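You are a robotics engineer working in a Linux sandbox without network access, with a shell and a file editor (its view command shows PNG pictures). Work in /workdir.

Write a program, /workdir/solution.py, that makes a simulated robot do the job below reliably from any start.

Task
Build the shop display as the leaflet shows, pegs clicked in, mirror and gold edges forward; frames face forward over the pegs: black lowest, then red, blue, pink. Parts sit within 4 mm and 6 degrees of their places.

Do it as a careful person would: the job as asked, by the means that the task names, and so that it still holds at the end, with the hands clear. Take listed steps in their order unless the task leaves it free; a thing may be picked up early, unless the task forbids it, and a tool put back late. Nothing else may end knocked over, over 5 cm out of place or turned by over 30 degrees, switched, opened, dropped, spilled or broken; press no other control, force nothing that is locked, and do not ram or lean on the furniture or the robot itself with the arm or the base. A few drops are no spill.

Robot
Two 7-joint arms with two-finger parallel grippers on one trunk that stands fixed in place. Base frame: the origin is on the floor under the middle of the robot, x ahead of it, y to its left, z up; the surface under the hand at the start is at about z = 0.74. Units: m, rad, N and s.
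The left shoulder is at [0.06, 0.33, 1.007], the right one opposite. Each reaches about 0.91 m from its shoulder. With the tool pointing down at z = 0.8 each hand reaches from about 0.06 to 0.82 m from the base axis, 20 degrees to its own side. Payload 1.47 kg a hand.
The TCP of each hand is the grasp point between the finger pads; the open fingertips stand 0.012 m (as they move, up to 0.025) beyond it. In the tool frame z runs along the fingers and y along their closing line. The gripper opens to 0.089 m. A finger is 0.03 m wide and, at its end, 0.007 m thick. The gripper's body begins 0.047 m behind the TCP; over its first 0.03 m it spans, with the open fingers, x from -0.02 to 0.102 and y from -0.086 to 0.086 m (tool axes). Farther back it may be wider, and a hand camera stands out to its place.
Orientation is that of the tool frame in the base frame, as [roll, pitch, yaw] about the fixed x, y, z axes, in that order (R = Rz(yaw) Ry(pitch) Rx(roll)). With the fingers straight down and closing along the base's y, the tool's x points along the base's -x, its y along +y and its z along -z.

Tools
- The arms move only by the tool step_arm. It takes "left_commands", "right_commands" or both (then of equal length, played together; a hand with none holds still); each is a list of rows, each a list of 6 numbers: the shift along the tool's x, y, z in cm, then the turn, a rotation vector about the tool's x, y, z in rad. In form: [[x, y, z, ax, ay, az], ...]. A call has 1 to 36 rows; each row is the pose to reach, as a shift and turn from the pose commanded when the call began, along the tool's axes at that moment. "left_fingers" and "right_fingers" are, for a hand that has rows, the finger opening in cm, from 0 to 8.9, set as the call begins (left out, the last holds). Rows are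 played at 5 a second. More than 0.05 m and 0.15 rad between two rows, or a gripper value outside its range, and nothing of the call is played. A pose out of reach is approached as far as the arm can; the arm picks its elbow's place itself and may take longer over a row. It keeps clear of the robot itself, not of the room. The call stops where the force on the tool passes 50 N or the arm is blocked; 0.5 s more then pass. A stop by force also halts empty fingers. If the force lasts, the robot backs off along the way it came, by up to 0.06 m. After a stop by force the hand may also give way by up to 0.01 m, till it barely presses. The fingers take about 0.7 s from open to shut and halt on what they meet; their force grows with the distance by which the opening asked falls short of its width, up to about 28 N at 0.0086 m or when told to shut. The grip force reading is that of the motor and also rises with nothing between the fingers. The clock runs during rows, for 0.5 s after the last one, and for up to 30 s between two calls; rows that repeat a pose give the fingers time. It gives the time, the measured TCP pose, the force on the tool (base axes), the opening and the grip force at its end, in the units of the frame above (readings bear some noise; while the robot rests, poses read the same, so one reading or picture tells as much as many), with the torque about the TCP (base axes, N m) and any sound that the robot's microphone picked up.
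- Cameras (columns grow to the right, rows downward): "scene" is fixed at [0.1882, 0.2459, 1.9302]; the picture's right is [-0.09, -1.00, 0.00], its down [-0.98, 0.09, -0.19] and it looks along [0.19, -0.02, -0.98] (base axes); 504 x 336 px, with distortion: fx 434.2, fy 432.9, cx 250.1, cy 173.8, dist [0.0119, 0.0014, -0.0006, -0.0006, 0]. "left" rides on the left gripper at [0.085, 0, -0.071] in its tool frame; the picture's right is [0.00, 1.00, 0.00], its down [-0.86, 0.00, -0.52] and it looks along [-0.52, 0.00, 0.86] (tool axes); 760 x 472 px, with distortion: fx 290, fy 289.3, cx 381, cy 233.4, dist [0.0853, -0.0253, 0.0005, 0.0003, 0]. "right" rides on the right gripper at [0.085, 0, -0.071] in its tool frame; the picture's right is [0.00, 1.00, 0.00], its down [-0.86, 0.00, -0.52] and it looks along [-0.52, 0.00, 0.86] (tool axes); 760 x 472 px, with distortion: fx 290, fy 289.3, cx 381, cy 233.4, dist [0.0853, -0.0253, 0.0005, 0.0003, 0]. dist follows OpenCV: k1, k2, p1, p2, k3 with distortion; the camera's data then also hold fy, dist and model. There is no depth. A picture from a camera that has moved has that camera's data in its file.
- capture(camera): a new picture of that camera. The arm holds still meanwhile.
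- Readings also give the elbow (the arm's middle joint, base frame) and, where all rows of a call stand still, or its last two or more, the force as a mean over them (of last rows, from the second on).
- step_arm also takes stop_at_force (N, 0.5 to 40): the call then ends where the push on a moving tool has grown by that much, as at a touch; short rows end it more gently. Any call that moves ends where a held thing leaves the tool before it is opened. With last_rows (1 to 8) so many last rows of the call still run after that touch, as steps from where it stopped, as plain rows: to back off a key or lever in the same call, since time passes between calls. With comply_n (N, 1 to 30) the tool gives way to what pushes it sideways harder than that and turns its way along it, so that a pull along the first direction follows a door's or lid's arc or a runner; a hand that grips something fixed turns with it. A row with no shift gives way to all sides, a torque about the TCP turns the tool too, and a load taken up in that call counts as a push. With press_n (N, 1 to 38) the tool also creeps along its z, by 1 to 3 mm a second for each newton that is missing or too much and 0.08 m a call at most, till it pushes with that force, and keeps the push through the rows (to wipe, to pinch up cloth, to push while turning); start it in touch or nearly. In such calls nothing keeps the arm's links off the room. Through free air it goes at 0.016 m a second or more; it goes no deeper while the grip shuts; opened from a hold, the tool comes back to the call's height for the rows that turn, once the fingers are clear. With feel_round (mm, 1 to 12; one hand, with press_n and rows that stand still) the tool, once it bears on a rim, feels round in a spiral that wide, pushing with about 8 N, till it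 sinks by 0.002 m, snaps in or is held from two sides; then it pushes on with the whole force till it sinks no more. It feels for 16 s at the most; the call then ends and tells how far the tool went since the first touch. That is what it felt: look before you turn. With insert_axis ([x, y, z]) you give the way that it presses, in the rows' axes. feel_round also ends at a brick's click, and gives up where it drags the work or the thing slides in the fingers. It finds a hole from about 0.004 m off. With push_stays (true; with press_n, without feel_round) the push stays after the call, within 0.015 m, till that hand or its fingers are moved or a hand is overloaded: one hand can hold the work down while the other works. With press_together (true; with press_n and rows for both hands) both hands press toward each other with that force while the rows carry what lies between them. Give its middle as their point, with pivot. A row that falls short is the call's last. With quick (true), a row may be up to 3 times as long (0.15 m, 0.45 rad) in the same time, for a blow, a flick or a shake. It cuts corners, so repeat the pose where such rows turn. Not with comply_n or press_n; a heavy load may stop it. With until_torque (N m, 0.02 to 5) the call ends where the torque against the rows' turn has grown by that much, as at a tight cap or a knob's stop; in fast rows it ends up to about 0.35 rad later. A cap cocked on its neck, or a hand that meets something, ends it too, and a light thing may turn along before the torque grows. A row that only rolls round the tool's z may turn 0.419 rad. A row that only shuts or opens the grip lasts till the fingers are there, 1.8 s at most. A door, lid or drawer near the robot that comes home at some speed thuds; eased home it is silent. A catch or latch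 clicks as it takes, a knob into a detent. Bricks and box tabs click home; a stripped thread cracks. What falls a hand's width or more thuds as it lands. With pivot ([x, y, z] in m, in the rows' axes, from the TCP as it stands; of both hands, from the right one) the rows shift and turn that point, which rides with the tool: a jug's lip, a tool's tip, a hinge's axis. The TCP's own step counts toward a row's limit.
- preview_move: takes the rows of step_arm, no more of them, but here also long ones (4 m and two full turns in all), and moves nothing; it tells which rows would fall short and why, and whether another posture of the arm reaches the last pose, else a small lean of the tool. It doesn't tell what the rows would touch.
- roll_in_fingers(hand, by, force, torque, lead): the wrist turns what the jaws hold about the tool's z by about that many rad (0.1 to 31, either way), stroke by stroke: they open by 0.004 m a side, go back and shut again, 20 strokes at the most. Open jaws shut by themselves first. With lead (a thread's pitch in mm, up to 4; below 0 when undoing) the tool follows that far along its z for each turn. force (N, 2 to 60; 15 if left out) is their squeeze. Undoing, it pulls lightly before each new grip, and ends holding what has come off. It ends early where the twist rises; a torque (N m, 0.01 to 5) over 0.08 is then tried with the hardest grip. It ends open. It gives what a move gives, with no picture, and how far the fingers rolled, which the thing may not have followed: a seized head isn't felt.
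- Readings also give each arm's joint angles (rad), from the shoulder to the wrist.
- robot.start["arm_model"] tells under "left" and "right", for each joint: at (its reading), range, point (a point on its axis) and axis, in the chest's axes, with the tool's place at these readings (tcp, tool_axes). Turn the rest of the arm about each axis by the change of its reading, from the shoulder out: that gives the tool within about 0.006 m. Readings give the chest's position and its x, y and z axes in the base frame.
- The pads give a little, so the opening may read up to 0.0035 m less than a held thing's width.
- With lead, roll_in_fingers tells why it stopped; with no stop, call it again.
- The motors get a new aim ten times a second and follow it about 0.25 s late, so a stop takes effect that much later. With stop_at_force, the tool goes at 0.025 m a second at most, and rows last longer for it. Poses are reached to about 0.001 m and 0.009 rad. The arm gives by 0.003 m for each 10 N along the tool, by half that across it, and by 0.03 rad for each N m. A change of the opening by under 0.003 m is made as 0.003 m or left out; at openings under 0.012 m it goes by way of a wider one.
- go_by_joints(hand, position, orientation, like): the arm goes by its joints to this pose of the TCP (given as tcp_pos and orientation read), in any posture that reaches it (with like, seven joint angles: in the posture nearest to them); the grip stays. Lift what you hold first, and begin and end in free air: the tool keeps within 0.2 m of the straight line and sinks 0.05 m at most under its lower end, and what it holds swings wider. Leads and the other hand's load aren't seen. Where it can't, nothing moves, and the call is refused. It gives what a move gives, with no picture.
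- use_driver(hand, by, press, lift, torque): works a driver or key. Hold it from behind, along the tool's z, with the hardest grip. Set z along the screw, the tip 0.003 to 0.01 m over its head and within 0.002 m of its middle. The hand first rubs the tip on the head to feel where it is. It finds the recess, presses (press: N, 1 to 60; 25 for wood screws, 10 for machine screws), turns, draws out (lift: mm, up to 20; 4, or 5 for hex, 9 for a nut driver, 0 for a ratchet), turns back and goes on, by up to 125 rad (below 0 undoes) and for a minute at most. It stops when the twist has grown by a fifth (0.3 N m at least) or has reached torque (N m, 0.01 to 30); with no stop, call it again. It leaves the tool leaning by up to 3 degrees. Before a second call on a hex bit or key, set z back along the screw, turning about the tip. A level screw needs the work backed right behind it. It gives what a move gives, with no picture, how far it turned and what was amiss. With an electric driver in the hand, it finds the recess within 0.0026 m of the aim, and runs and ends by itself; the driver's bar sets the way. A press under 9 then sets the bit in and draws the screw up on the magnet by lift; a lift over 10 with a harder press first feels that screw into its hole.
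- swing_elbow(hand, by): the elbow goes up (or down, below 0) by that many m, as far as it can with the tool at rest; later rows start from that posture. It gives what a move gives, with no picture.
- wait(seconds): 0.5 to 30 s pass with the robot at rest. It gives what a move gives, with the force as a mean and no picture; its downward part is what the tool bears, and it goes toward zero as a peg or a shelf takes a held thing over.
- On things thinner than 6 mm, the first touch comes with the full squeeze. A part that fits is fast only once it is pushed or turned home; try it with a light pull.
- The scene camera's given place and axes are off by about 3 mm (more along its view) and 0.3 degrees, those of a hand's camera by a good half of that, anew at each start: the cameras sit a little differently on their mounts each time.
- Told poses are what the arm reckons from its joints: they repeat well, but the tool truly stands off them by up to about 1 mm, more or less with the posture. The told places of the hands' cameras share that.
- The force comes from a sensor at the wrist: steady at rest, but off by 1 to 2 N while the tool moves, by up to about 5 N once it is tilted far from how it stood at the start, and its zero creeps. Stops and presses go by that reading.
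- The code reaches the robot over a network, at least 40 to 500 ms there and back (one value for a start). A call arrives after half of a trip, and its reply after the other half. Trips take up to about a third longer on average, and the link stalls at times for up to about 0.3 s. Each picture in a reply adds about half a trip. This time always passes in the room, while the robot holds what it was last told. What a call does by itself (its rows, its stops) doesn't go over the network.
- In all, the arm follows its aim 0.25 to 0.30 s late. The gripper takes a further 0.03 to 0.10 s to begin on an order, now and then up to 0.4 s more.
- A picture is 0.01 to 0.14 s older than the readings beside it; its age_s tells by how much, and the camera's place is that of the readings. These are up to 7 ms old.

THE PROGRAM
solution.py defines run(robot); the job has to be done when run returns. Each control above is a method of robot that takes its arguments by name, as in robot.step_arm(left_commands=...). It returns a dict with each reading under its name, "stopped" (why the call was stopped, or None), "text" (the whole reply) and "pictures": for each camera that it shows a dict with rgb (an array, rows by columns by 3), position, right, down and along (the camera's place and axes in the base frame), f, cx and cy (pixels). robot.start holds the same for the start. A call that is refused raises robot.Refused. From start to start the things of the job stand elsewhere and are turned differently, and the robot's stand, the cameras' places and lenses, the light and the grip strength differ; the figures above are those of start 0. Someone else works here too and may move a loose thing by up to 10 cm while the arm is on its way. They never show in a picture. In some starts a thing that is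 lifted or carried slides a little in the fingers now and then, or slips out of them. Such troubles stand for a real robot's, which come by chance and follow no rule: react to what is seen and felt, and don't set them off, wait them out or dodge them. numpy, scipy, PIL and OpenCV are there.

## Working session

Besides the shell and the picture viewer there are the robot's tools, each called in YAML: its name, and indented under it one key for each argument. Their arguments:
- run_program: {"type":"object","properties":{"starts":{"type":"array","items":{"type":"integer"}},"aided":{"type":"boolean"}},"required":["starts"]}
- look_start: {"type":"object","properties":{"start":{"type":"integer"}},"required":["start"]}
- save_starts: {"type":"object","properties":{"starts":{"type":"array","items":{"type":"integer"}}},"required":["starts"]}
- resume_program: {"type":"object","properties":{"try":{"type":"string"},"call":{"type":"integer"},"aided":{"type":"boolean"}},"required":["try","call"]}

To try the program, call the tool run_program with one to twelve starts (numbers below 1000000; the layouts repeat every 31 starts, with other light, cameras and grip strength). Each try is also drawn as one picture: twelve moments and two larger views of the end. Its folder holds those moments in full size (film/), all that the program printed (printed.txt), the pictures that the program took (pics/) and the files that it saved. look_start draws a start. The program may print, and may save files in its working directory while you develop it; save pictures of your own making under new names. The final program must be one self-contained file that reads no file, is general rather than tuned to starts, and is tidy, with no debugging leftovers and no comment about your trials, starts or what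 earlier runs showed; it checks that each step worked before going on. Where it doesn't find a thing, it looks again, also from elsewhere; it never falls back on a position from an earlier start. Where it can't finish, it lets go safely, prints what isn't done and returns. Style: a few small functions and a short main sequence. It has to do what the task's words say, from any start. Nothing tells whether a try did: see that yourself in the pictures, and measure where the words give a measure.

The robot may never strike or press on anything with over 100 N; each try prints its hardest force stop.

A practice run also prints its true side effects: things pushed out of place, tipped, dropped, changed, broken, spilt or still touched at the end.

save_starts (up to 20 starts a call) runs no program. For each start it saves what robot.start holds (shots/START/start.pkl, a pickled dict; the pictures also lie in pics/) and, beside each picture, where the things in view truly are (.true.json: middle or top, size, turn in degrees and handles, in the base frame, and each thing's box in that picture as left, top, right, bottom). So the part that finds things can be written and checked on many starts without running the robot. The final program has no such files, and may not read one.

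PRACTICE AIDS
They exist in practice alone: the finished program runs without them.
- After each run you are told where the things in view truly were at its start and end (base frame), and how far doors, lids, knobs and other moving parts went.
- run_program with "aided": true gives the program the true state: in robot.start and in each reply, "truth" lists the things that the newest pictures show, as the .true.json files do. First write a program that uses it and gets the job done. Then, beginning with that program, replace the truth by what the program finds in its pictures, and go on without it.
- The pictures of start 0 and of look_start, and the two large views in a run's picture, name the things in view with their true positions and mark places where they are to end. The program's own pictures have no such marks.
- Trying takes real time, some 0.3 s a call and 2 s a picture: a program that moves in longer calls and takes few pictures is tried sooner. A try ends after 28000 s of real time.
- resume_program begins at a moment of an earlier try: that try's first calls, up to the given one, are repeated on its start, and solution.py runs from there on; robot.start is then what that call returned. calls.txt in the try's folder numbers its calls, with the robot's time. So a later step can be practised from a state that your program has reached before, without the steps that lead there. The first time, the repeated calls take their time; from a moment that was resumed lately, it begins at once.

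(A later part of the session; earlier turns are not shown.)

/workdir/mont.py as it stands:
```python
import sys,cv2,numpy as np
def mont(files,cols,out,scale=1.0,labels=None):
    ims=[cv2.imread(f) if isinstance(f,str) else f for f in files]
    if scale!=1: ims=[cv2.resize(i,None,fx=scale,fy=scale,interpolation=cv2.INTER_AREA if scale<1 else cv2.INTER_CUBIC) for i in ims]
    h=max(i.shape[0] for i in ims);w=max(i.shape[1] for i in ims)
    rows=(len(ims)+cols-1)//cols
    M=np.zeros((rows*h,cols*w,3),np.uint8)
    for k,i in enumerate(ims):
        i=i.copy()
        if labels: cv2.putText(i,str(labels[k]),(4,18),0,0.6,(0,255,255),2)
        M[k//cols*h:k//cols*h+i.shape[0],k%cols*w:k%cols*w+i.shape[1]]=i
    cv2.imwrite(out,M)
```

```bash
cd /workdir; cat > truth.py <<'E'
import json,glob,numpy as np
def things(s):
    out=[]
    for c in ('scene','left','right'):
        for t in json.load(open(f'shots/{s}/pics/000_{c}.true.json'))['things']:
            t=dict(t); t.pop('box',None)
            if t not in out: out.append(t)
    return out
E
python3 -c "
from truth import *
import collections
by=collections.defaultdict(list)
for s in range(31):
    T=things(s)
    print(s,dict(collections.Counter(t['name'].split()[-1] for t in T)))
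    for t in T: by[t['name']].append((s,t))
for n,l in by.items():
    c=np.array([t['centre'] for s,t in l]); sz=np.array([t['size'] for s,t in l])
    print(n,len(l),c.min(0),c.max(0),'size',sz.min(0),sz.max(0),'tilt',set(t['tilt'] for s,t in l), set(k for s,t in l for k in t))
for n in ['display plinth','mirror panel','header sign','name plate','nose peg']:
    print(n)
    for s,t in by[n]: print('  ',s,t['centre'],t['yaw'],t['tilt'],t['foot_top_z'])
"
```

```text
0 {'plinth': 1, 'panel': 3, 'shelf': 4, 'frame': 4, 'sign': 1, 'plate': 1, 'peg': 2}
1 {'plinth': 1, 'panel': 3, 'shelf': 4, 'frame': 4, 'sign': 1, 'plate': 1, 'peg': 2}
2 {'plinth': 1, 'panel': 3, 'shelf': 4, 'frame': 4, 'sign': 1, 'plate': 1, 'peg': 2}
3 {'plinth': 1, 'panel': 3, 'shelf': 4, 'frame': 4, 'sign': 1, 'plate': 1, 'peg': 2}
4 {'plinth': 1, 'panel': 3, 'shelf': 4, 'frame': 4, 'sign': 1, 'plate': 1, 'peg': 2}
5 {'plinth': 1, 'panel': 3, 'shelf': 4, 'frame': 4, 'sign': 1, 'plate': 1, 'peg': 2}
6 {'plinth': 1, 'panel': 3, 'shelf': 4, 'frame': 4, 'sign': 1, 'plate': 1, 'peg': 2}
7 {'plinth': 1, 'panel': 3, 'shelf': 4, 'frame': 4, 'sign': 1, 'plate': 1, 'peg': 2}
8 {'plinth': 1, 'panel': 3, 'shelf': 4, 'frame': 4, 'sign': 1, 'plate': 1, 'peg': 2}
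9 {'plinth': 1, 'panel': 3, 'shelf': 4, 'frame': 4, 'sign': 1, 'plate': 1, 'peg': 2}
10 {'plinth': 1, 'panel': 3, 'shelf': 4, 'frame': 4, 'sign': 1, 'plate': 1, 'peg': 2}
11 {'plinth': 1, 'panel': 3, 'shelf': 4, 'frame': 4, 'sign': 1, 'plate': 1, 'peg': 2}
12 {'plinth': 1, 'panel': 3, 'shelf': 4, 'frame': 4, 'sign': 1, 'plate': 1, 'peg': 2}
13 {'plinth': 1, 'panel': 3, 'shelf': 4, 'frame': 4, 'sign': 1, 'plate': 1, 'peg': 2}
14 {'plinth': 1, 'panel': 3, 'shelf': 4, 'frame': 4, 'sign': 1, 'plate': 1, 'peg': 2}
15 {'plinth': 1, 'panel': 3, 'shelf': 4, 'frame': 4, 'sign': 1, 'plate': 1, 'peg': 2}
16 {'plinth': 1, 'panel': 3, 'shelf': 4, 'frame': 4, 'sign': 1, 'plate': 1, 'peg': 2}
17 {'plinth': 1, 'panel': 3, 'shelf': 4, 'frame': 4, 'sign': 1, 'plate': 1, 'peg': 2}
18 {'plinth': 1, 'panel': 3, 'shelf': 4, 'frame': 4, 'sign': 1, 'plate': 1, 'peg': 2}
19 {'plinth': 1, 'panel': 3, 'shelf': 4, 'frame': 4, 'sign': 1, 'plate': 1, 'peg': 2}
20 {'plinth': 1, 'panel': 3, 'shelf': 4, 'frame': 4, 'sign': 1, 'plate': 1, 'peg': 2}
21 {'plinth': 1, 'panel': 3, 'shelf': 4, 'frame': 4, 'sign': 1, 'plate': 1, 'peg': 2}
22 {'plinth': 1, 'panel': 3, 'shelf': 4, 'frame': 4, 'sign': 1, 'plate': 1, 'peg': 2}
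23 {'plinth': 1, 'panel': 3, 'shelf': 4, 'frame': 4, 'sign': 1, 'plate': 1, 'peg': 2}
24 {'plinth': 1, 'panel': 3, 'shelf': 4, 'frame': 4, 'sign': 1, 'plate': 1, 'peg': 2}
25 {'plinth': 1, 'panel': 3, 'shelf': 4, 'frame': 4, 'sign': 1, 'plate': 1, 'peg': 2}
26 {'plinth': 1, 'panel': 3, 'shelf': 4, 'frame': 4, 'sign': 1, 'plate': 1, 'peg': 2}
27 {'plinth': 1, 'panel': 3, 'shelf': 4, 'frame': 4, 'sign': 1, 'plate': 1, 'peg': 2}
28 {'plinth': 1, 'panel': 3, 'shelf': 4, 'frame': 4, 'sign': 1, 'plate': 1, 'peg': 2}
29 {'plinth': 1, 'panel': 3, 'shelf': 4, 'frame': 4, 'sign': 1, 'plate': 1, 'peg': 2}
30 {'plinth': 1, 'panel': 3, 'shelf': 4, 'frame': 4, 'sign': 1, 'plate': 1, 'peg': 2}
display plinth 31 [0.413 0.08  0.75 ] [0.726 0.302 0.75 ] size [0.196 0.256 0.02 ] [0.196 0.256 0.02 ] tilt {0} {'tilt', 'yaw', 'centre', 'name', 'size', 'foot_top_z'}
stepped side panel 62 [0.433 0.242 0.819] [0.719 0.511 0.819] size [0.222 0.005 0.15 ] [0.222 0.005 0.15 ] tilt {0} {'tilt', 'yaw', 'centre', 'name', 'size', 'foot_top_z'}
display shelf 124 [0.325 0.416 0.754] [0.825 0.716 0.754] size [0.18  0.048 0.005] [0.18  0.048 0.005] tilt {0} {'tilt', 'yaw', 'centre', 'name', 'size', 'foot_top_z'}
display frame 124 [ 0.215 -0.34   0.763] [0.874 0.136 0.763] size [0.137 0.013 0.047] [0.137 0.013 0.047] tilt {0} {'tilt', 'yaw', 'centre', 'name', 'size', 'foot_top_z'}
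mirror panel 31 [ 0.469 -0.063  0.8  ] [0.722 0.161 0.8  ] size [0.18  0.004 0.112] [0.18  0.004 0.112] tilt {0} {'tilt', 'yaw', 'centre', 'name', 'size', 'foot_top_z'}
header sign 31 [ 0.313 -0.25   0.76 ] [0.861 0.308 0.766] size [0.15  0.012 0.04 ] [0.15  0.012 0.04 ] tilt {0} {'tilt', 'yaw', 'centre', 'name', 'size', 'foot_top_z'}
name plate 31 [ 0.464 -0.135  0.763] [0.719 0.089 0.763] size [0.1   0.004 0.034] [0.1   0.004 0.034] tilt {0} {'tilt', 'yaw', 'centre', 'name', 'size', 'foot_top_z'}
nose peg 62 [ 0.24  -0.253  0.746] [0.906 0.398 0.762] size [0.013 0.013 0.021] [0.013 0.013 0.021] tilt {0, 90} {'tilt', 'yaw', 'centre', 'name', 'size', 'foot_top_z'}
display plinth
   0 [0.513, 0.2, 0.75] -90.0 0 [0.74, 0.76]
   1 [0.479, 0.133, 0.75] -95.0 0 [0.74, 0.76]
   2 [0.463, 0.25, 0.75] -90.0 0 [0.74, 0.76]
   3 [0.71, 0.147, 0.75] -92.0 0 [0.74, 0.76]
   4 [0.469, 0.239, 0.75] 91.0 0 [0.74, 0.76]
   5 [0.582, 0.201, 0.75] -90.0 0 [0.74, 0.76]
   6 [0.413, 0.2, 0.75] -90.0 0 [0.74, 0.76]
   7 [0.726, 0.08, 0.75] 84.0 0 [0.74, 0.76]
   8 [0.637, 0.11, 0.75] -92.0 0 [0.74, 0.76]
   9 [0.502, 0.213, 0.75] -90.0 0 [0.74, 0.76]
   10 [0.604, 0.257, 0.75] -84.0 0 [0.74, 0.76]
   11 [0.563, 0.15, 0.75] -90.0 0 [0.74, 0.76]
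   12 [0.651, 0.299, 0.75] -96.0 0 [0.74, 0.76]
   13 [0.662, 0.134, 0.75] -89.0 0 [0.74, 0.76]
   14 [0.663, 0.25, 0.75] -90.0 0 [0.74, 0.76]
   15 [0.659, 0.302, 0.75] -89.0 0 [0.74, 0.76]
   16 [0.724, 0.166, 0.75] -92.0 0 [0.74, 0.76]
   17 [0.463, 0.15, 0.75] -90.0 0 [0.74, 0.76]
   18 [0.563, 0.3, 0.75] -90.0 0 [0.74, 0.76]
   19 [0.598, 0.088, 0.75] 97.0 0 [0.74, 0.76]
   20 [0.636, 0.283, 0.75] -94.0 0 [0.74, 0.76]
   21 [0.463, 0.15, 0.75] -90.0 0 [0.74, 0.76]
   22 [0.455, 0.128, 0.75] 89.0 0 [0.74, 0.76]
   23 [0.612, 0.175, 0.75] 89.0 0 [0.74, 0.76]
   24 [0.481, 0.293, 0.75] -81.0 0 [0.74, 0.76]
   25 [0.563, 0.25, 0.75] -90.0 0 [0.74, 0.76]
   26 [0.563, 0.25, 0.75] -90.0 0 [0.74, 0.76]
   27 [0.518, 0.201, 0.75] -85.0 0 [0.74, 0.76]
   28 [0.487, 0.185, 0.75] -95.0 0 [0.74, 0.76]
   29 [0.563, 0.2, 0.75] 87.0 0 [0.74, 0.76]
   30 [0.5, 0.253, 0.75] -92.0 0 [0.74, 0.76]
mirror panel
   0 [0.545, 0.046, 0.8] 0.0 0 [0.744, 0.856]
   1 [0.595, -0.004, 0.8] 0.0 0 [0.744, 0.856]
   2 [0.495, 0.096, 0.8] 0.0 0 [0.744, 0.856]
   3 [0.694, -0.02, 0.8] 2.0 0 [0.744, 0.856]
   4 [0.564, 0.103, 0.8] 0.0 0 [0.744, 0.856]
   5 [0.579, 0.023, 0.8] -1.0 0 [0.744, 0.856]
   6 [0.469, 0.053, 0.8] -4.0 0 [0.744, 0.856]
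   7 [0.655, -0.063, 0.8] 1.0 0 [0.744, 0.856]
   8 [0.636, -0.054, 0.8] 4.0 0 [0.744, 0.856]
   9 [0.527, 0.036, 0.8] -2.0 0 [0.744, 0.856]
   10 [0.666, 0.092, 0.8] -3.0 0 [0.744, 0.856]
   11 [0.595, -0.004, 0.8] 0.0 0 [0.744, 0.856]
   12 [0.65, 0.15, 0.8] -1.0 0 [0.744, 0.856]
   13 [0.564, -0.003, 0.8] 0.0 0 [0.744, 0.856]
   14 [0.694, 0.114, 0.8] 0.0 0 [0.744, 0.856]
   15 [0.722, 0.122, 0.8] -3.0 0 [0.744, 0.856]
   16 [0.699, 0.013, 0.8] 0.0 0 [0.744, 0.856]
   17 [0.516, 0.012, 0.8] 1.0 0 [0.744, 0.856]
   18 [0.552, 0.161, 0.8] 3.0 0 [0.744, 0.856]
   19 [0.595, -0.054, 0.8] 0.0 0 [0.744, 0.856]
   20 [0.636, 0.139, 0.8] 5.0 0 [0.744, 0.856]
   21 [0.532, 0.003, 0.8] -2.0 0 [0.744, 0.856]
   22 [0.545, -0.004, 0.8] 0.0 0 [0.744, 0.856]
   23 [0.519, 0.031, 0.8] -4.0 0 [0.744, 0.856]
   24 [0.562, 0.126, 0.8] -6.0 0 [0.744, 0.856]
   25 [0.572, 0.11, 0.8] 2.0 0 [0.744, 0.856]
   26 [0.595, 0.102, 0.8] -3.0 0 [0.744, 0.856]
   27 [0.537, 0.054, 0.8] -2.0 0 [0.744, 0.856]
   28 [0.545, 0.046, 0.8] 0.0 0 [0.744, 0.856]
   29 [0.561, 0.031, 0.8] -7.0 0 [0.744, 0.856]
   30 [0.545, 0.096, 0.8] 0.0 0 [0.744, 0.856]
header sign
   0 [0.313, 0.024, 0.76] -99.0 0 [0.74, 0.78]
   1 [0.716, 0.16, 0.76] -146.0 0 [0.74, 0.78]
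   2 [0.739, 0.13, 0.76] 71.0 0 [0.74, 0.78]
   3 [0.651, -0.243, 0.76] 76.0 0 [0.74, 0.78]
   4 [0.565, 0.067, 0.766] 0.0 0 [0.746, 0.786]
   5 [0.744, 0.006, 0.76] -103.0 0 [0.74, 0.78]
   6 [0.466, 0.017, 0.766] -4.0 0 [0.746, 0.786]
   7 [0.713, -0.25, 0.76] 88.0 0 [0.74, 0.78]
   8 [0.857, -0.101, 0.76] 113.0 0 [0.74, 0.78]
   9 [0.75, -0.084, 0.76] 55.0 0 [0.74, 0.78]
   10 [0.861, -0.028, 0.76] -87.0 0 [0.74, 0.78]
   11 [0.795, 0.153, 0.76] -115.0 0 [0.74, 0.78]
   12 [0.582, -0.064, 0.76] 86.0 0 [0.74, 0.78]
   13 [0.564, -0.039, 0.766] 0.0 0 [0.746, 0.786]
   14 [0.456, 0.084, 0.76] 102.0 0 [0.74, 0.78]
   15 [0.726, 0.173, 0.76] -175.0 0 [0.74, 0.78]
   16 [0.699, -0.023, 0.766] 0.0 0 [0.746, 0.786]
   17 [0.722, 0.022, 0.76] -80.0 0 [0.74, 0.78]
   18 [0.739, 0.13, 0.76] 141.0 0 [0.74, 0.78]
   19 [0.366, 0.068, 0.76] -86.0 0 [0.74, 0.78]
   20 [0.639, 0.103, 0.766] 5.0 0 [0.746, 0.786]
   21 [0.531, -0.033, 0.766] -2.0 0 [0.746, 0.786]
   22 [0.697, -0.054, 0.76] 91.0 0 [0.74, 0.78]
   23 [0.517, -0.005, 0.766] -4.0 0 [0.746, 0.786]
   24 [0.725, 0.308, 0.76] -72.0 0 [0.74, 0.78]
   25 [0.78, 0.171, 0.76] 141.0 0 [0.74, 0.78]
   26 [0.405, 0.237, 0.76] -96.0 0 [0.74, 0.78]
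   27 [0.767, 0.005, 0.76] 89.0 0 [0.74, 0.78]
   28 [0.792, 0.118, 0.76] 79.0 0 [0.74, 0.78]
   29 [0.556, -0.005, 0.766] -7.0 0 [0.746, 0.786]
   30 [0.325, 0.156, 0.76] -82.0 0 [0.74, 0.78]
name plate
   0 [0.545, -0.026, 0.763] 0.0 0 [0.746, 0.78]
   1 [0.595, -0.076, 0.763] 0.0 0 [0.746, 0.78]
   2 [0.495, 0.024, 0.763] 0.0 0 [0.746, 0.78]
   3 [0.696, -0.092, 0.763] 2.0 0 [0.746, 0.78]
   4 [0.565, 0.031, 0.763] 0.0 0 [0.746, 0.78]
   5 [0.578, -0.049, 0.763] -1.0 0 [0.746, 0.78]
   6 [0.464, -0.019, 0.763] -4.0 0 [0.746, 0.78]
   7 [0.657, -0.135, 0.763] 1.0 0 [0.746, 0.78]
   8 [0.64, -0.126, 0.763] 4.0 0 [0.746, 0.78]
   9 [0.524, -0.036, 0.763] -2.0 0 [0.746, 0.78]
   10 [0.661, 0.021, 0.763] -3.0 0 [0.746, 0.78]
   11 [0.595, -0.076, 0.763] 0.0 0 [0.746, 0.78]
   12 [0.649, 0.078, 0.763] -1.0 0 [0.746, 0.78]
   13 [0.564, -0.075, 0.763] 0.0 0 [0.746, 0.78]
   14 [0.694, 0.042, 0.763] 0.0 0 [0.746, 0.78]
   15 [0.719, 0.05, 0.763] -3.0 0 [0.746, 0.78]
   16 [0.699, -0.059, 0.763] 0.0 0 [0.746, 0.78]
   17 [0.518, -0.06, 0.763] 1.0 0 [0.746, 0.78]
   18 [0.556, 0.089, 0.763] 3.0 0 [0.746, 0.78]
   19 [0.595, -0.126, 0.763] 0.0 0 [0.746, 0.78]
   20 [0.642, 0.067, 0.763] 5.0 0 [0.746, 0.78]
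   21 [0.53, -0.069, 0.763] -2.0 0 [0.746, 0.78]
   22 [0.545, -0.076, 0.763] 0.0 0 [0.746, 0.78]
   23 [0.515, -0.041, 0.763] -4.0 0 [0.746, 0.78]
   24 [0.554, 0.054, 0.763] -6.0 0 [0.746, 0.78]
   25 [0.574, 0.038, 0.763] 2.0 0 [0.746, 0.78]
   26 [0.591, 0.03, 0.763] -3.0 0 [0.746, 0.78]
   27 [0.535, -0.018, 0.763] -2.0 0 [0.746, 0.78]
   28 [0.545, -0.026, 0.763] 0.0 0 [0.746, 0.78]
   29 [0.551, -0.041, 0.763] -7.0 0 [0.746, 0.78]
   30 [0.545, 0.024, 0.763] 0.0 0 [0.746, 0.78]
nose peg
   0 [0.312, -0.162, 0.746] 81.0 90 [0.74, 0.753]
   0 [0.344, 0.31, 0.746] -173.0 90 [0.74, 0.753]
   1 [0.556, -0.161, 0.746] 142.0 90 [0.74, 0.753]
   1 [0.499, -0.117, 0.746] 2.0 90 [0.74, 0.753]
   2 [0.246, 0.258, 0.746] -136.0 90 [0.74, 0.753]
   2 [0.509, -0.017, 0.746] 66.0 90 [0.74, 0.753]
   3 [0.892, 0.12, 0.746] -93.0 90 [0.74, 0.753]
   3 [0.513, 0.258, 0.746] -48.0 90 [0.74, 0.753]
   4 [0.319, -0.111, 0.746] -16.0 90 [0.74, 0.753]
   4 [0.31, 0.117, 0.746] 98.0 90 [0.74, 0.753]
   5 [0.616, -0.092, 0.746] -155.0 90 [0.74, 0.753]
   5 [0.683, 0.066, 0.746] 80.0 90 [0.74, 0.753]
   6 [0.342, -0.249, 0.746] 117.0 90 [0.74, 0.753]
   6 [0.24, 0.274, 0.746] 63.0 90 [0.74, 0.753]
   7 [0.526, 0.035, 0.746] 162.0 90 [0.74, 0.753]
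   7 [0.906, -0.145, 0.746] 83.0 90 [0.74, 0.753]
   8 [0.408, 0.135, 0.746] -75.0 90 [0.74, 0.753]
   8 [0.601, -0.253, 0.746] -171.0 90 [0.74, 0.753]
   9 [0.308, 0.095, 0.746] -95.0 90 [0.74, 0.753]
   9 [0.338, 0.15, 0.746] -23.0 90 [0.74, 0.753]
   10 [0.428, 0.27, 0.746] -106.0 90 [0.74, 0.753]
   10 [0.744, -0.063, 0.746] -81.0 90 [0.74, 0.753]
   11 [0.485, -0.126, 0.746] 82.0 90 [0.74, 0.753]
   11 [0.602, -0.174, 0.746] 35.0 90 [0.74, 0.753]
   12 [0.405, -0.059, 0.746] 154.0 90 [0.74, 0.753]
   12 [0.453, 0.349, 0.746] 135.0 90 [0.74, 0.753]
   13 [0.692, -0.083, 0.746] -76.0 90 [0.74, 0.753]
   13 [0.597, -0.153, 0.746] 145.0 90 [0.74, 0.753]
   14 [0.466, 0.253, 0.746] 129.0 90 [0.74, 0.753]
   14 [0.467, 0.205, 0.746] 133.0 90 [0.74, 0.753]
   15 [0.478, 0.015, 0.746] -17.0 90 [0.74, 0.753]
   15 [0.595, 0.118, 0.762] -114.0 0 [0.751, 0.772]
   16 [0.56, -0.211, 0.746] 1.0 90 [0.74, 0.753]
   16 [0.451, -0.164, 0.746] -37.0 90 [0.74, 0.753]
   17 [0.295, 0.097, 0.746] -176.0 90 [0.74, 0.753]
   17 [0.351, -0.139, 0.746] 61.0 90 [0.74, 0.753]
   18 [0.359, 0.398, 0.746] 82.0 90 [0.74, 0.753]
   18 [0.381, -0.094, 0.746] -163.0 90 [0.74, 0.753]
   19 [0.813, -0.101, 0.746] 86.0 90 [0.74, 0.753]
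   19 [0.451, -0.184, 0.746] 92.0 90 [0.74, 0.753]
   20 [0.846, 0.137, 0.746] -32.0 90 [0.74, 0.753]
   20 [0.666, -0.126, 0.746] -76.0 90 [0.74, 0.753]
   21 [0.64, 0.189, 0.746] -109.0 90 [0.74, 0.753]
   21 [0.296, -0.147, 0.746] -39.0 90 [0.74, 0.753]
   22 [0.505, 0.264, 0.746] 4.0 90 [0.74, 0.753]
   22 [0.528, -0.166, 0.746] 21.0 90 [0.74, 0.753]
   23 [0.381, -0.237, 0.746] -89.0 90 [0.74, 0.753]
   23 [0.301, -0.104, 0.746] -178.0 90 [0.74, 0.753]
   24 [0.408, -0.033, 0.746] 12.0 90 [0.74, 0.753]
   24 [0.716, 0.108, 0.746] -176.0 90 [0.74, 0.753]
   25 [0.398, 0.255, 0.746] 23.0 90 [0.74, 0.753]
   25 [0.474, -0.202, 0.746] -78.0 90 [0.74, 0.753]
   26 [0.595, -0.039, 0.746] 12.0 90 [0.74, 0.753]
   26 [0.354, 0.152, 0.746] 6.0 90 [0.74, 0.753]
   27 [0.343, 0.21, 0.746] 10.0 90 [0.74, 0.753]
   27 [0.3, 0.162, 0.746] -172.0 90 [0.74, 0.753]
   28 [0.601, -0.111, 0.746] -57.0 90 [0.74, 0.753]
   28 [0.426, -0.209, 0.746] 178.0 90 [0.74, 0.753]
   29 [0.397, 0.115, 0.746] -2.0 90 [0.74, 0.753]
   29 [0.344, 0.25, 0.746] 72.0 90 [0.74, 0.753]
   30 [0.38, -0.032, 0.746] -161.0 90 [0.74, 0.753]
   30 [0.416, 0.123, 0.746] -115.0 90 [0.74, 0.753]
```

```bash
cd /workdir; python3 -c "
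from mont import *
import cv2
ims=[cv2.rotate(cv2.imread(f'shots/{i}/pics/000_left.png'),cv2.ROTATE_180) for i in (0,2,4,6,22,24)]
mont(ims,2,'view/m1.png',labels=(0,2,4,6,22,24))
"
```

```text
(no output)
```

View /workdir/view/m1.png

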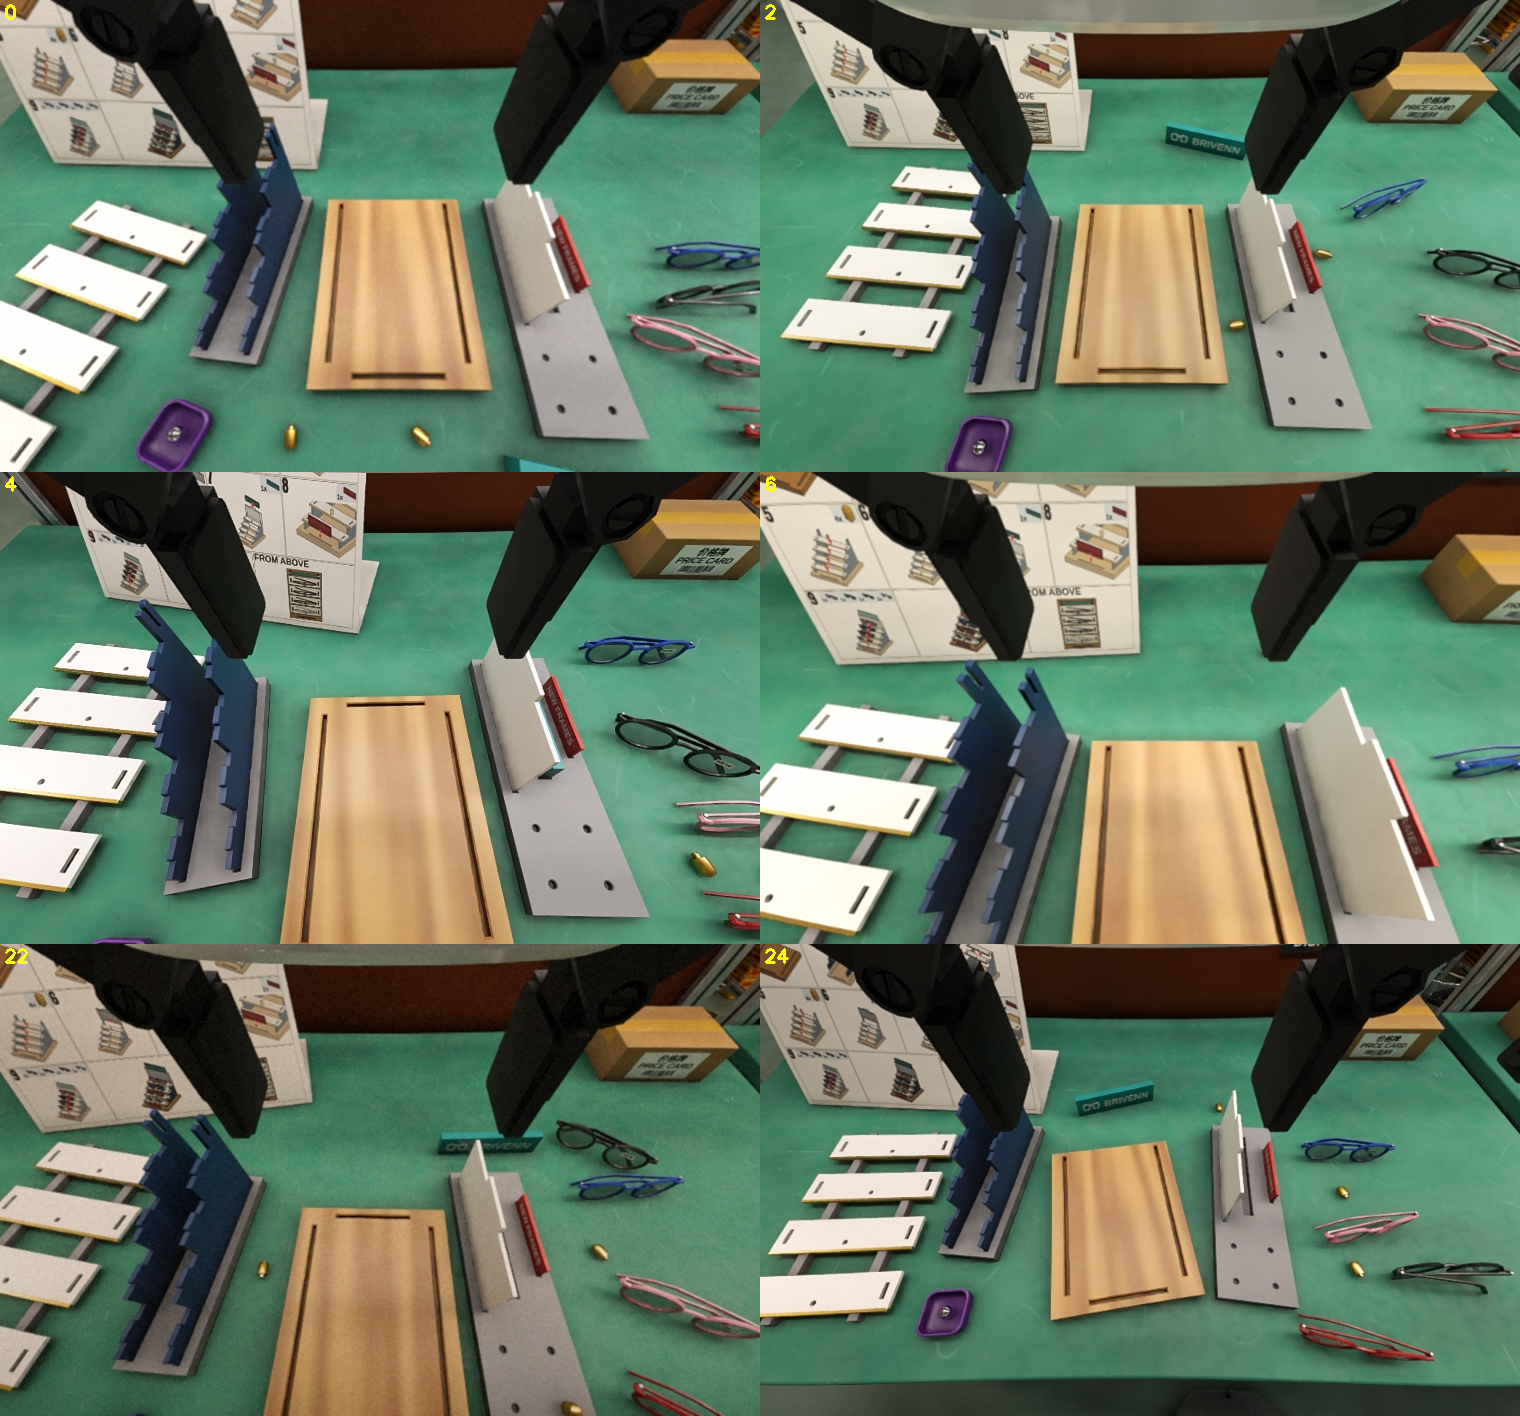

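```bash
cd /workdir; cat > geo.py <<'E'
import numpy as np, cv2, json, pickle
def loadpic(base):
    d=json.load(open(base+'.json')); d={k:(np.array(v) if isinstance(v,list) else v) for k,v in d.items()}
    d['rgb']=cv2.imread(base+'.png')[:,:,::-1].copy(); return d
def K(p): return np.array([[p['f'],0,p['cx']],[0,p['fy'],p['cy']],[0,0,1.]])
def Rc(p): return np.array([p['right'],p['down'],p['along']]).T
def rays(p,uv):
    n=cv2.undistortPoints(np.array(uv,float).reshape(-1,1,2),K(p),np.array(p['dist'],float)).reshape(-1,2)
    return np.c_[n,np.ones(len(n))]@Rc(p).T
def onz(p,uv,z):
    r=rays(p,uv); return p['position']+r*((z-p['position'][2])/r[:,2:3])
def proj(p,X):
    c=(np.array(X,float).reshape(-1,3)-p['position'])@Rc(p)
    return cv2.projectPoints(c,np.zeros(3),np.zeros(3),K(p),np.array(p['dist'],float))[0].reshape(-1,2)
def tri(pics,uvs):
    A=np.zeros((3,3));b=np.zeros(3)
    for p,uv in zip(pics,uvs):
        r=rays(p,[uv])[0]; r/=np.linalg.norm(r); M=np.eye(3)-np.outer(r,r); A+=M; b+=M@p['position']
    return np.linalg.solve(A,b)
E
python3 -c "
from geo import *
p=loadpic('shots/6/pics/000_left'); s=loadpic('shots/6/pics/000_scene')
print(onz(p,[(759-78,471-191),(759-379,471-181)],0.74))
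print(p['position'],s['position'])
for i in range(31):
    st=pickle.load(open(f'shots/{i}/start.pkl','rb'))
    print(i,st['left_tcp_pos'],st['right_tcp_pos'],st['chest position'],[round(st['pictures'][c]['f']) for c in ('scene','left','right')],st['pictures']['scene']['position'],st['pictures']['left']['dist'][:2], st['pictures']['left']['rgb'].shape)
"
```

```text
[[0.67242469 0.66279018 0.74      ]
 [0.69722882 0.2393474  0.74      ]]
[0.3919 0.2409 1.0755] [-0.0657 -0.3821  1.5074]
0 [0.443, 0.2205, 1.0448] [0.4476, -0.1155, 1.054] [0.0001, 0.0, 1.0069] [434, 290, 290] [0.1882 0.2459 1.9302] [ 0.0853 -0.0253] (472, 760, 3)
1 [0.3705, 0.1266, 1.0765] [0.4662, -0.2111, 0.9863] [-0.0, 0.0001, 1.007] [306, 290, 290] [0.4214 0.8853 1.6743] [ 0.0853 -0.0253] (472, 760, 3)
2 [0.3871, 0.2538, 1.057] [0.5308, -0.0977, 0.9955] [-0.0002, -0.0, 1.0069] [382, 290, 290] [0.0995 0.3137 1.8568] [ 0.0853 -0.0253] (472, 760, 3)
3 [0.3706, 0.1265, 1.0721] [0.5135, -0.1878, 0.9891] [0.0, 0.0, 1.0071] [356, 290, 290] [0.1636 0.8407 1.5891] [ 0.0853 -0.0253] (472, 760, 3)
4 [0.4685, 0.2526, 1.0095] [0.4297, -0.172, 1.0234] [-0.0001, -0.0001, 1.007] [461, 290, 290] [-0.2349 -0.3122  1.0716] [ 0.0853 -0.0253] (472, 760, 3)
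5 [0.4204, 0.1926, 1.0837] [0.4488, -0.1142, 0.9965] [-0.0001, 0.0, 1.007] [303, 290, 290] [0.3144 0.7615 1.7182] [ 0.0853 -0.0253] (472, 760, 3)
6 [0.477, 0.2405, 1.0057] [0.4368, -0.1525, 0.9919] [-0.0001, 0.0, 1.007] [366, 290, 290] [-0.0657 -0.3821  1.5074] [ 0.0853 -0.0253] (472, 760, 3)
7 [0.3821, 0.0851, 1.081] [0.5889, -0.3076, 0.989] [-0.0, -0.0002, 1.0071] [344, 290, 290] [0.1978 0.7622 1.5986] [ 0.0853 -0.0253] (472, 760, 3)
8 [0.4434, 0.1337, 1.0394] [0.4034, -0.2271, 1.0368] [0.0, -0.0, 1.0071] [346, 290, 290] [0.4431 0.9613 1.4179] [ 0.0853 -0.0253] (472, 760, 3)
9 [0.3945, 0.2436, 1.077] [0.4393, -0.1456, 1.0409] [0.0002, 0.0001, 1.0068] [371, 290, 290] [-0.1045  0.7828  1.4119] [ 0.0853 -0.0253] (472, 760, 3)
10 [0.4942, 0.2028, 0.9962] [0.4795, -0.2349, 1.0054] [-0.0001, 0.0001, 1.0071] [427, 290, 290] [0.3183 0.229  1.9119] [ 0.0853 -0.0253] (472, 760, 3)
11 [0.4132, 0.2082, 1.0776] [0.4354, -0.1568, 1.0615] [-0.0, 0.0, 1.0071] [305, 290, 290] [0.3953 0.9597 1.5299] [ 0.0853 -0.0253] (472, 760, 3)
12 [0.3679, 0.2806, 1.0909] [0.3825, -0.0839, 1.0646] [0.0, 0.0001, 1.0072] [368, 290, 290] [0.3078 0.2484 1.8523] [ 0.0853 -0.0253] (472, 760, 3)
13 [0.4875, 0.1869, 0.9845] [0.4304, -0.235, 1.0162] [-0.0, 0.0, 1.0069] [421, 290, 290] [0.1844 0.0134 1.8351] [ 0.0853 -0.0253] (472, 760, 3)
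14 [0.357, 0.1605, 1.091] [0.4374, -0.1523, 1.0443] [0.0001, -0.0001, 1.007] [461, 290, 290] [-0.1607  1.1547  1.6005] [ 0.0853 -0.0253] (472, 760, 3)
15 [0.465, 0.3335, 1.0506] [0.5168, -0.0783, 1.0646] [-0.0001, 0.0, 1.007] [461, 290, 290] [0.3947 0.311  1.8694] [ 0.0853 -0.0253] (472, 760, 3)
16 [0.437, 0.1521, 1.0065] [0.5997, -0.2774, 0.9858] [0.0, -0.0, 1.0069] [321, 290, 290] [ 0.3058 -0.2883  1.7334] [ 0.0853 -0.0253] (472, 760, 3)
17 [0.4175, 0.2004, 1.0342] [0.4277, -0.1775, 1.0778] [0.0001, 0.0001, 1.0071] [414, 290, 290] [0.0972 0.2398 1.8374] [ 0.0853 -0.0253] (472, 760, 3)
18 [0.5577, 0.3437, 1.0194] [0.453, -0.0957, 1.0201] [-0.0002, 0.0, 1.0071] [390, 290, 290] [0.265  0.3787 1.8485] [ 0.0853 -0.0253] (472, 760, 3)
19 [0.4375, 0.1502, 1.0236] [0.4088, -0.216, 1.0453] [-0.0, -0.0, 1.007] [430, 290, 290] [ 0.159  -0.7896  1.0884] [ 0.0853 -0.0253] (472, 760, 3)
20 [0.389, 0.2504, 1.056] [0.4623, -0.026, 1.0714] [0.0, -0.0, 1.0071] [370, 290, 290] [0.3364 0.4408 1.9027] [ 0.0853 -0.0253] (472, 760, 3)
21 [0.4379, 0.1505, 1.0367] [0.4104, -0.2154, 1.0904] [0.0, -0.0, 1.0068] [452, 290, 290] [0.0866 0.2165 1.8444] [ 0.0853 -0.0253] (472, 760, 3)
22 [0.4891, 0.1174, 1.0507] [0.4217, -0.1915, 1.078] [-0.0, -0.0002, 1.007] [449, 290, 290] [0.2531 0.1748 1.8743] [ 0.0853 -0.0253] (472, 760, 3)
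23 [0.4398, 0.1447, 1.0513] [0.4795, -0.2355, 1.0071] [0.0001, -0.0001, 1.007] [410, 290, 290] [0.0619 0.7781 1.6113] [ 0.0853 -0.0253] (472, 760, 3)
24 [0.3817, 0.2618, 1.0884] [0.4993, -0.0792, 1.0056] [-0.0, 0.0004, 1.0071] [430, 290, 290] [0.1455 1.121  1.9928] [ 0.0853 -0.0253] (472, 760, 3)
25 [0.3768, 0.2681, 1.0838] [0.4441, -0.1295, 0.9999] [-0.0001, 0.0001, 1.0071] [461, 290, 290] [-0.1218  1.0865  1.7033] [ 0.0853 -0.0253] (472, 760, 3)
26 [0.446, 0.4604, 1.0518] [0.4611, -0.0422, 1.015] [0.0001, -0.0, 1.007] [429, 290, 290] [-0.0644  0.8381  1.5342] [ 0.0853 -0.0253] (472, 760, 3)
27 [0.4461, 0.1231, 1.002] [0.4213, -0.1911, 1.0695] [-0.0002, -0.0001, 1.0069] [371, 290, 290] [0.0195 0.8495 1.4831] [ 0.0853 -0.0253] (472, 760, 3)
28 [0.4269, 0.1786, 1.0649] [0.4572, -0.2242, 1.0007] [0.0001, -0.0, 1.0071] [345, 290, 290] [0.0451 0.7542 1.5844] [ 0.0853 -0.0253] (472, 760, 3)
29 [0.436, 0.1542, 0.9978] [0.4275, -0.1773, 1.0099] [0.0, -0.0, 1.007] [368, 290, 290] [0.0696 0.9679 1.4996] [ 0.0853 -0.0253] (472, 760, 3)
30 [0.4652, 0.2625, 0.9825] [0.4356, -0.156, 0.9918] [0.0, -0.0002, 1.007] [412, 290, 290] [0.0527 1.189  1.3201] [ 0.0853 -0.0253] (472, 760, 3)
```

```bash
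cd /workdir; mkdir -p dev; cat > dev/lib0.py <<'E'
import numpy as np, cv2, math, os, pickle
from scipy.spatial.transform import Rotation as Rot

DOWN = np.diag([-1.0, 1.0, -1.0])
CAM_AT = np.array([0.085, 0, -0.071])
def rz(a): return Rot.from_euler('z', a).as_matrix()
def ry(a): return Rot.from_euler('y', a).as_matrix()
def rx(a): return Rot.from_euler('x', a).as_matrix()

class Arm:
    def __init__(self, bot, side):
        self.bot, self.side = bot, side
    @property
    def p(self): return np.array(self.bot.last[self.side + '_tcp_pos'])
    @property
    def R(self): return Rot.from_euler('xyz', self.bot.last[self.side + '_orientation']).as_matrix()
    @property
    def force(self): return np.array(self.bot.last[self.side + '_force'])
    @property
    def width(self): return self.bot.last[self.side + '_gripper_width']
    @property
    def q(self): return np.array(self.bot.last[self.side + '_joint angles'])
    def rows(self, p, R, step=0.04, turn=0.13):
        d = self.R.T @ (np.array(p) - self.p); w = Rot.from_matrix(self.R.T @ R).as_rotvec()
        n = max(1, math.ceil(max(np.linalg.norm(d) / step, np.linalg.norm(w) / turn)))
        return [list(map(float, np.r_[d * 100, w] * k / n)) for k in range(1, n + 1)]
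    def step(self, rows, fingers=None, **kw):
        kw[self.side + '_commands'] = rows
        if fingers is not None: kw[self.side + '_fingers'] = fingers * 100
        return self.bot.call('step_arm', **kw)
    def move(self, p, R=None, fingers=None, step=0.04, turn=0.13, **kw):
        R = self.R if R is None else R
        while True:
            rows = self.rows(p, R, step, turn)
            r = self.step(rows[:36], fingers, **kw)
            if len(rows) <= 36 or r['stopped']: return r
    def grip(self, w, n=4):
        return self.step([[0.0] * 6] * n, w)
    def look(self):
        return self.bot.robot.capture(camera=self.side)['pictures'][self.side]

class Bot:
    def __init__(self, robot):
        self.robot, self.last = robot, robot.start
        self.left, self.right = Arm(self, 'left'), Arm(self, 'right')
    def call(self, name, **kw):
        r = getattr(self.robot, name)(**kw)
        self.last = {**self.last, **r}
        if r['stopped']: print('   stopped:', r['stopped'])
        return r

def cam_pose(target, dist, tilt, yaw=0.0):
    """tool pose whose camera looks at target; tilt = angle of view from the vertical"""
    R = rz(yaw) @ ry(-(tilt - 0.5455)) @ DOWN
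    along = R @ np.array([-0.519, 0, 0.855])
    return np.array(target) - dist * along - R @ CAM_AT, R
E
cat > dev/t1.py <<'E'
def run(robot):
    b = Bot(robot); L = b.left
    print(os.getcwd(), os.listdir('.'))
    s = math.radians(55)
    for up, y, d in [(0.15, 0.45, 0.33), (0.2, 0.56, 0.2), (0.2, 0.36, 0.2), (0.11, 0.36, 0.2), (0.11, 0.56, 0.2)]:
        t = np.array([0.685 + up * math.cos(s), y, 0.74 + up * math.sin(s)])
        p, R = cam_pose(t, d, math.radians(55) if up > 0.12 else math.radians(35))
        if p[2] < 0.93: p[2] = 0.93
        r = L.move(p, R)
        print(p, L.p, r['text'], list(r['pictures']))
        L.look()
E
cat dev/lib0.py dev/t1.py > solution.py
```

```text
(no output)
```

run_program:
  starts: [6]
  aided: true

```text
start 6: the program ran to its end; ended at 10 s after 10 calls; force stops 0; side effects: none; picture: runs/004_start6/film.png
truly, at the start (base frame, m): display plinth middle [0.413, 0.2, 0.75], turned -90.0 degrees; stepped side panel middle [0.441, 0.393, 0.819], turned -9.0 degrees; stepped side panel middle [0.433, 0.346, 0.819], turned -9.0 degrees; display shelf middle [0.325, 0.578, 0.754], turned -99.0 degrees; display frame middle [0.427, -0.15, 0.763], turned 81.0 degrees; display shelf middle [0.402, 0.565, 0.754], turned -99.0 degrees; display frame middle [0.215, -0.109, 0.763], turned -96.0 degrees; display shelf middle [0.479, 0.553, 0.754], turned -99.0 degrees; display frame middle [0.517, -0.16, 0.763], turned -81.0 degrees; display shelf middle [0.556, 0.54, 0.754], turned -99.0 degrees; display frame middle [0.278, -0.149, 0.763], turned -109.0 degrees; mirror panel middle [0.469, 0.053, 0.8], turned -4.0 degrees; header sign middle [0.466, 0.017, 0.766], turned -4.0 degrees;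 name plate middle [0.464, -0.019, 0.763], turned -4.0 degrees; nose peg middle [0.342, -0.249, 0.746], turned 117.0 degrees; nose peg middle [0.24, 0.274, 0.746], turned 63.0 degrees
truly, at the end (base frame, m): display plinth middle [0.413, 0.2, 0.75], turned -90.0 degrees; stepped side panel middle [0.441, 0.393, 0.819], turned -9.0 degrees; stepped side panel middle [0.433, 0.346, 0.819], turned -9.0 degrees; display shelf middle [0.325, 0.578, 0.754], turned -99.0 degrees; display frame middle [0.427, -0.15, 0.763], turned 81.0 degrees; display shelf middle [0.402, 0.565, 0.754], turned -99.0 degrees; display frame middle [0.215, -0.109, 0.763], turned -96.0 degrees; display shelf middle [0.479, 0.553, 0.754], turned -99.0 degrees; display frame middle [0.517, -0.16, 0.763], turned -81.0 degrees; display shelf middle [0.556, 0.54, 0.754], turned -99.0 degrees; display frame middle [0.278, -0.149, 0.763], turned -109.0 degrees; mirror panel middle [0.469, 0.053, 0.8], turned -4.0 degrees; header sign middle [0.466, 0.017, 0.766], turned -4.0 degrees; name plate middle [0.464, -0.019, 0.763], turned -4.0 degrees; nose peg middle [0.342, -0.249, 0.746], turned 117.0 degrees; nose peg middle [0.24, 0.274, 0.746], turned 63.0 degrees
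887
left_gripper_force: 0.1
left_joint angles: [2.225, -0.864, -1.843, 1.492, -1.03, 1.044, -2.656]
left_elbow: [0.241, 0.4831, 1.1869]
right_tcp_pos: [0.4368, -0.1525, 0.992]
right_orientation: [-3.142, 0.0, 3.141]
right_force: [0.0, 0.0, -0.1]
right_moment: [0.0, -0.02, 0.0]
right_gripper_width: 0.0887
right_gripper_force: 0.1
right_joint angles: [1.456, -0.332, -0.913, 2.166, -0.281, 1.197, -2.466]
right_elbow: [0.094, -0.3991, 1.2939]
left joints allow a turn about the tool's z of: [0.349, -6.109]
chest position: [-0.0001, 0.0001, 1.007]
chest axes: [[1.0, -0.0001, 0.0], [0.0001, 1.0, -0.0001], [0.0, 0.0001, 1.0]] []
[0.72280169 0.36       0.93      ] [0.723  0.3588 0.9313] clock: 7.7
left_tcp_pos: [0.723, 0.3588, 0.9313]
left_orientation: [-3.141, 0.068, 3.141]
left_force: [0.2, 0.3, -0.1]
left_moment: [-0.03, 0.04, -0.01]
left_gripper_width: 0.0887
left_gripper_force: 0.1
left_joint angles: [2.471, -0.995, -1.951, 1.171, -0.92, 1.433, -2.779]
left_elbow: [0.2908, 0.451, 1.1501]
right_tcp_pos: [0.4367, -0.1524, 0.992]
right_orientation: [-3.142, 0.0, 3.141]
right_force: [0.2, 0.2, -0.2]
right_moment: [-0.02, 0.03, -0.01]
right_gripper_width: 0.0887
right_gripper_force: 0.1
right_joint angles: [1.456, -0.332, -0.913, 2.166, -0.281, 1.197, -2.466]
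right_elbow: [0.0941, -0.4, 1.2939]
left joints allow a turn about the tool's z of: [0.349, -6.109]
chest position: [-0.0001, 0.0, 1.007]
chest axes: [[1.0, -0.0001, 0.0], [0.0001, 1.0, -0.0001], [0.0, 0.0001, 1.0]] []
[0.72280169 0.56       0.93      ] [0.7221 0.5439 0.9301] clock: 10.0
left_tcp_pos: [0.7221, 0.5439, 0.9301]
left_orientation: [-3.14, 0.07, -3.138]
left_force: [0.2, -0.5, 0.3]
left_moment: [0.03, 0.04, 0.0]
left_gripper_width: 0.0887
left_gripper_force: 0.1
left_joint angles: [2.344, -1.381, -1.353, 0.853, -1.571, 1.791, -3.063]
left_elbow: [0.2959, 0.499, 1.0739]
left hand out of reach, approached as far as the arm can: row 6 (row 6: joint 7 at its end (1 is at the shoulder); short by 0.016 m and 0.0 rad)
right_tcp_pos: [0.4372, -0.1528, 0.9919]
right_orientation: [-3.142, 0.0, 3.141]
right_force: [0.1, -0.3, 0.2]
right_moment: [0.03, 0.0, 0.0]
right_gripper_width: 0.0887
right_gripper_force: 0.2
right_joint angles: [1.456, -0.332, -0.913, 2.166, -0.281, 1.197, -2.468]
right_elbow: [0.094, -0.3991, 1.2939]
left joints allow a turn about the tool's z of: [0.0, -6.109]
chest position: [-0.0, -0.0001, 1.007]
chest axes: [[1.0, 0.0003, -0.0001], [-0.0003, 1.0, 0.0001], [0.0001, -0.0001, 1.0]] []
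```

```bash
cd /workdir; ls -R runs/004_start6 | head -50; head -5 runs/004_start6/printed.txt; cat runs/004_start6/calls.txt | cut -c1-200; python3 -c "
from mont import *
import glob
fs=sorted(glob.glob('runs/004_start6/pics/*_left.png'))[1:]
print(fs)
ims=[cv2.rotate(cv2.imread(f),cv2.ROTATE_180) for f in fs]
cv2.imwrite('view/m1.png',cv2.resize(ims[0],None,fx=2,fy=2,interpolation=cv2.INTER_CUBIC))
mont(ims[1:],2,'view/m2.png')
"
```

```text
runs/004_start6:
calls.txt
film
film.png
pics
printed.txt
solution.py

runs/004_start6/film:
00_0s.png
01_0s.png
02_0s.png
03_6s.png
04_6s.png
05_6s.png
06_6s.png
07_6s.png
08_6s.png
09_10s.png
10_10s.png
11_10s.png

runs/004_start6/pics:
000_left.json
000_left.png
000_right.json
000_right.png
000_scene.json
000_scene.png
002_left.json
002_left.png
004_left.json
004_left.png
007_left.json
007_left.png
009_left.json
009_left.png
011_left.json
011_left.png
/workdir/runs/004_start6 ['.link', 'solution.py', 'printed.txt', 'pics']
[0.60704599 0.45       1.02140974] [0.6076 0.4492 1.0213] clock: 2.0
left_tcp_pos: [0.6076, 0.4492, 1.0213]
left_orientation: [-3.136, 0.412, 3.14]
left_force: [0.5, -1.1, -0.5]
1 2.0 s step_arm
2 2.2 s capture
3 4.1 s step_arm
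4 4.2 s capture
5 6.2 s step_arm
6 6.4 s capture
7 7.7 s step_arm
8 7.9 s capture
9 10.0 s step_arm
10 10.1 s capture
['runs/004_start6/pics/002_left.png', 'runs/004_start6/pics/004_left.png', 'runs/004_start6/pics/007_left.png', 'runs/004_start6/pics/009_left.png', 'runs/004_start6/pics/011_left.png']
```

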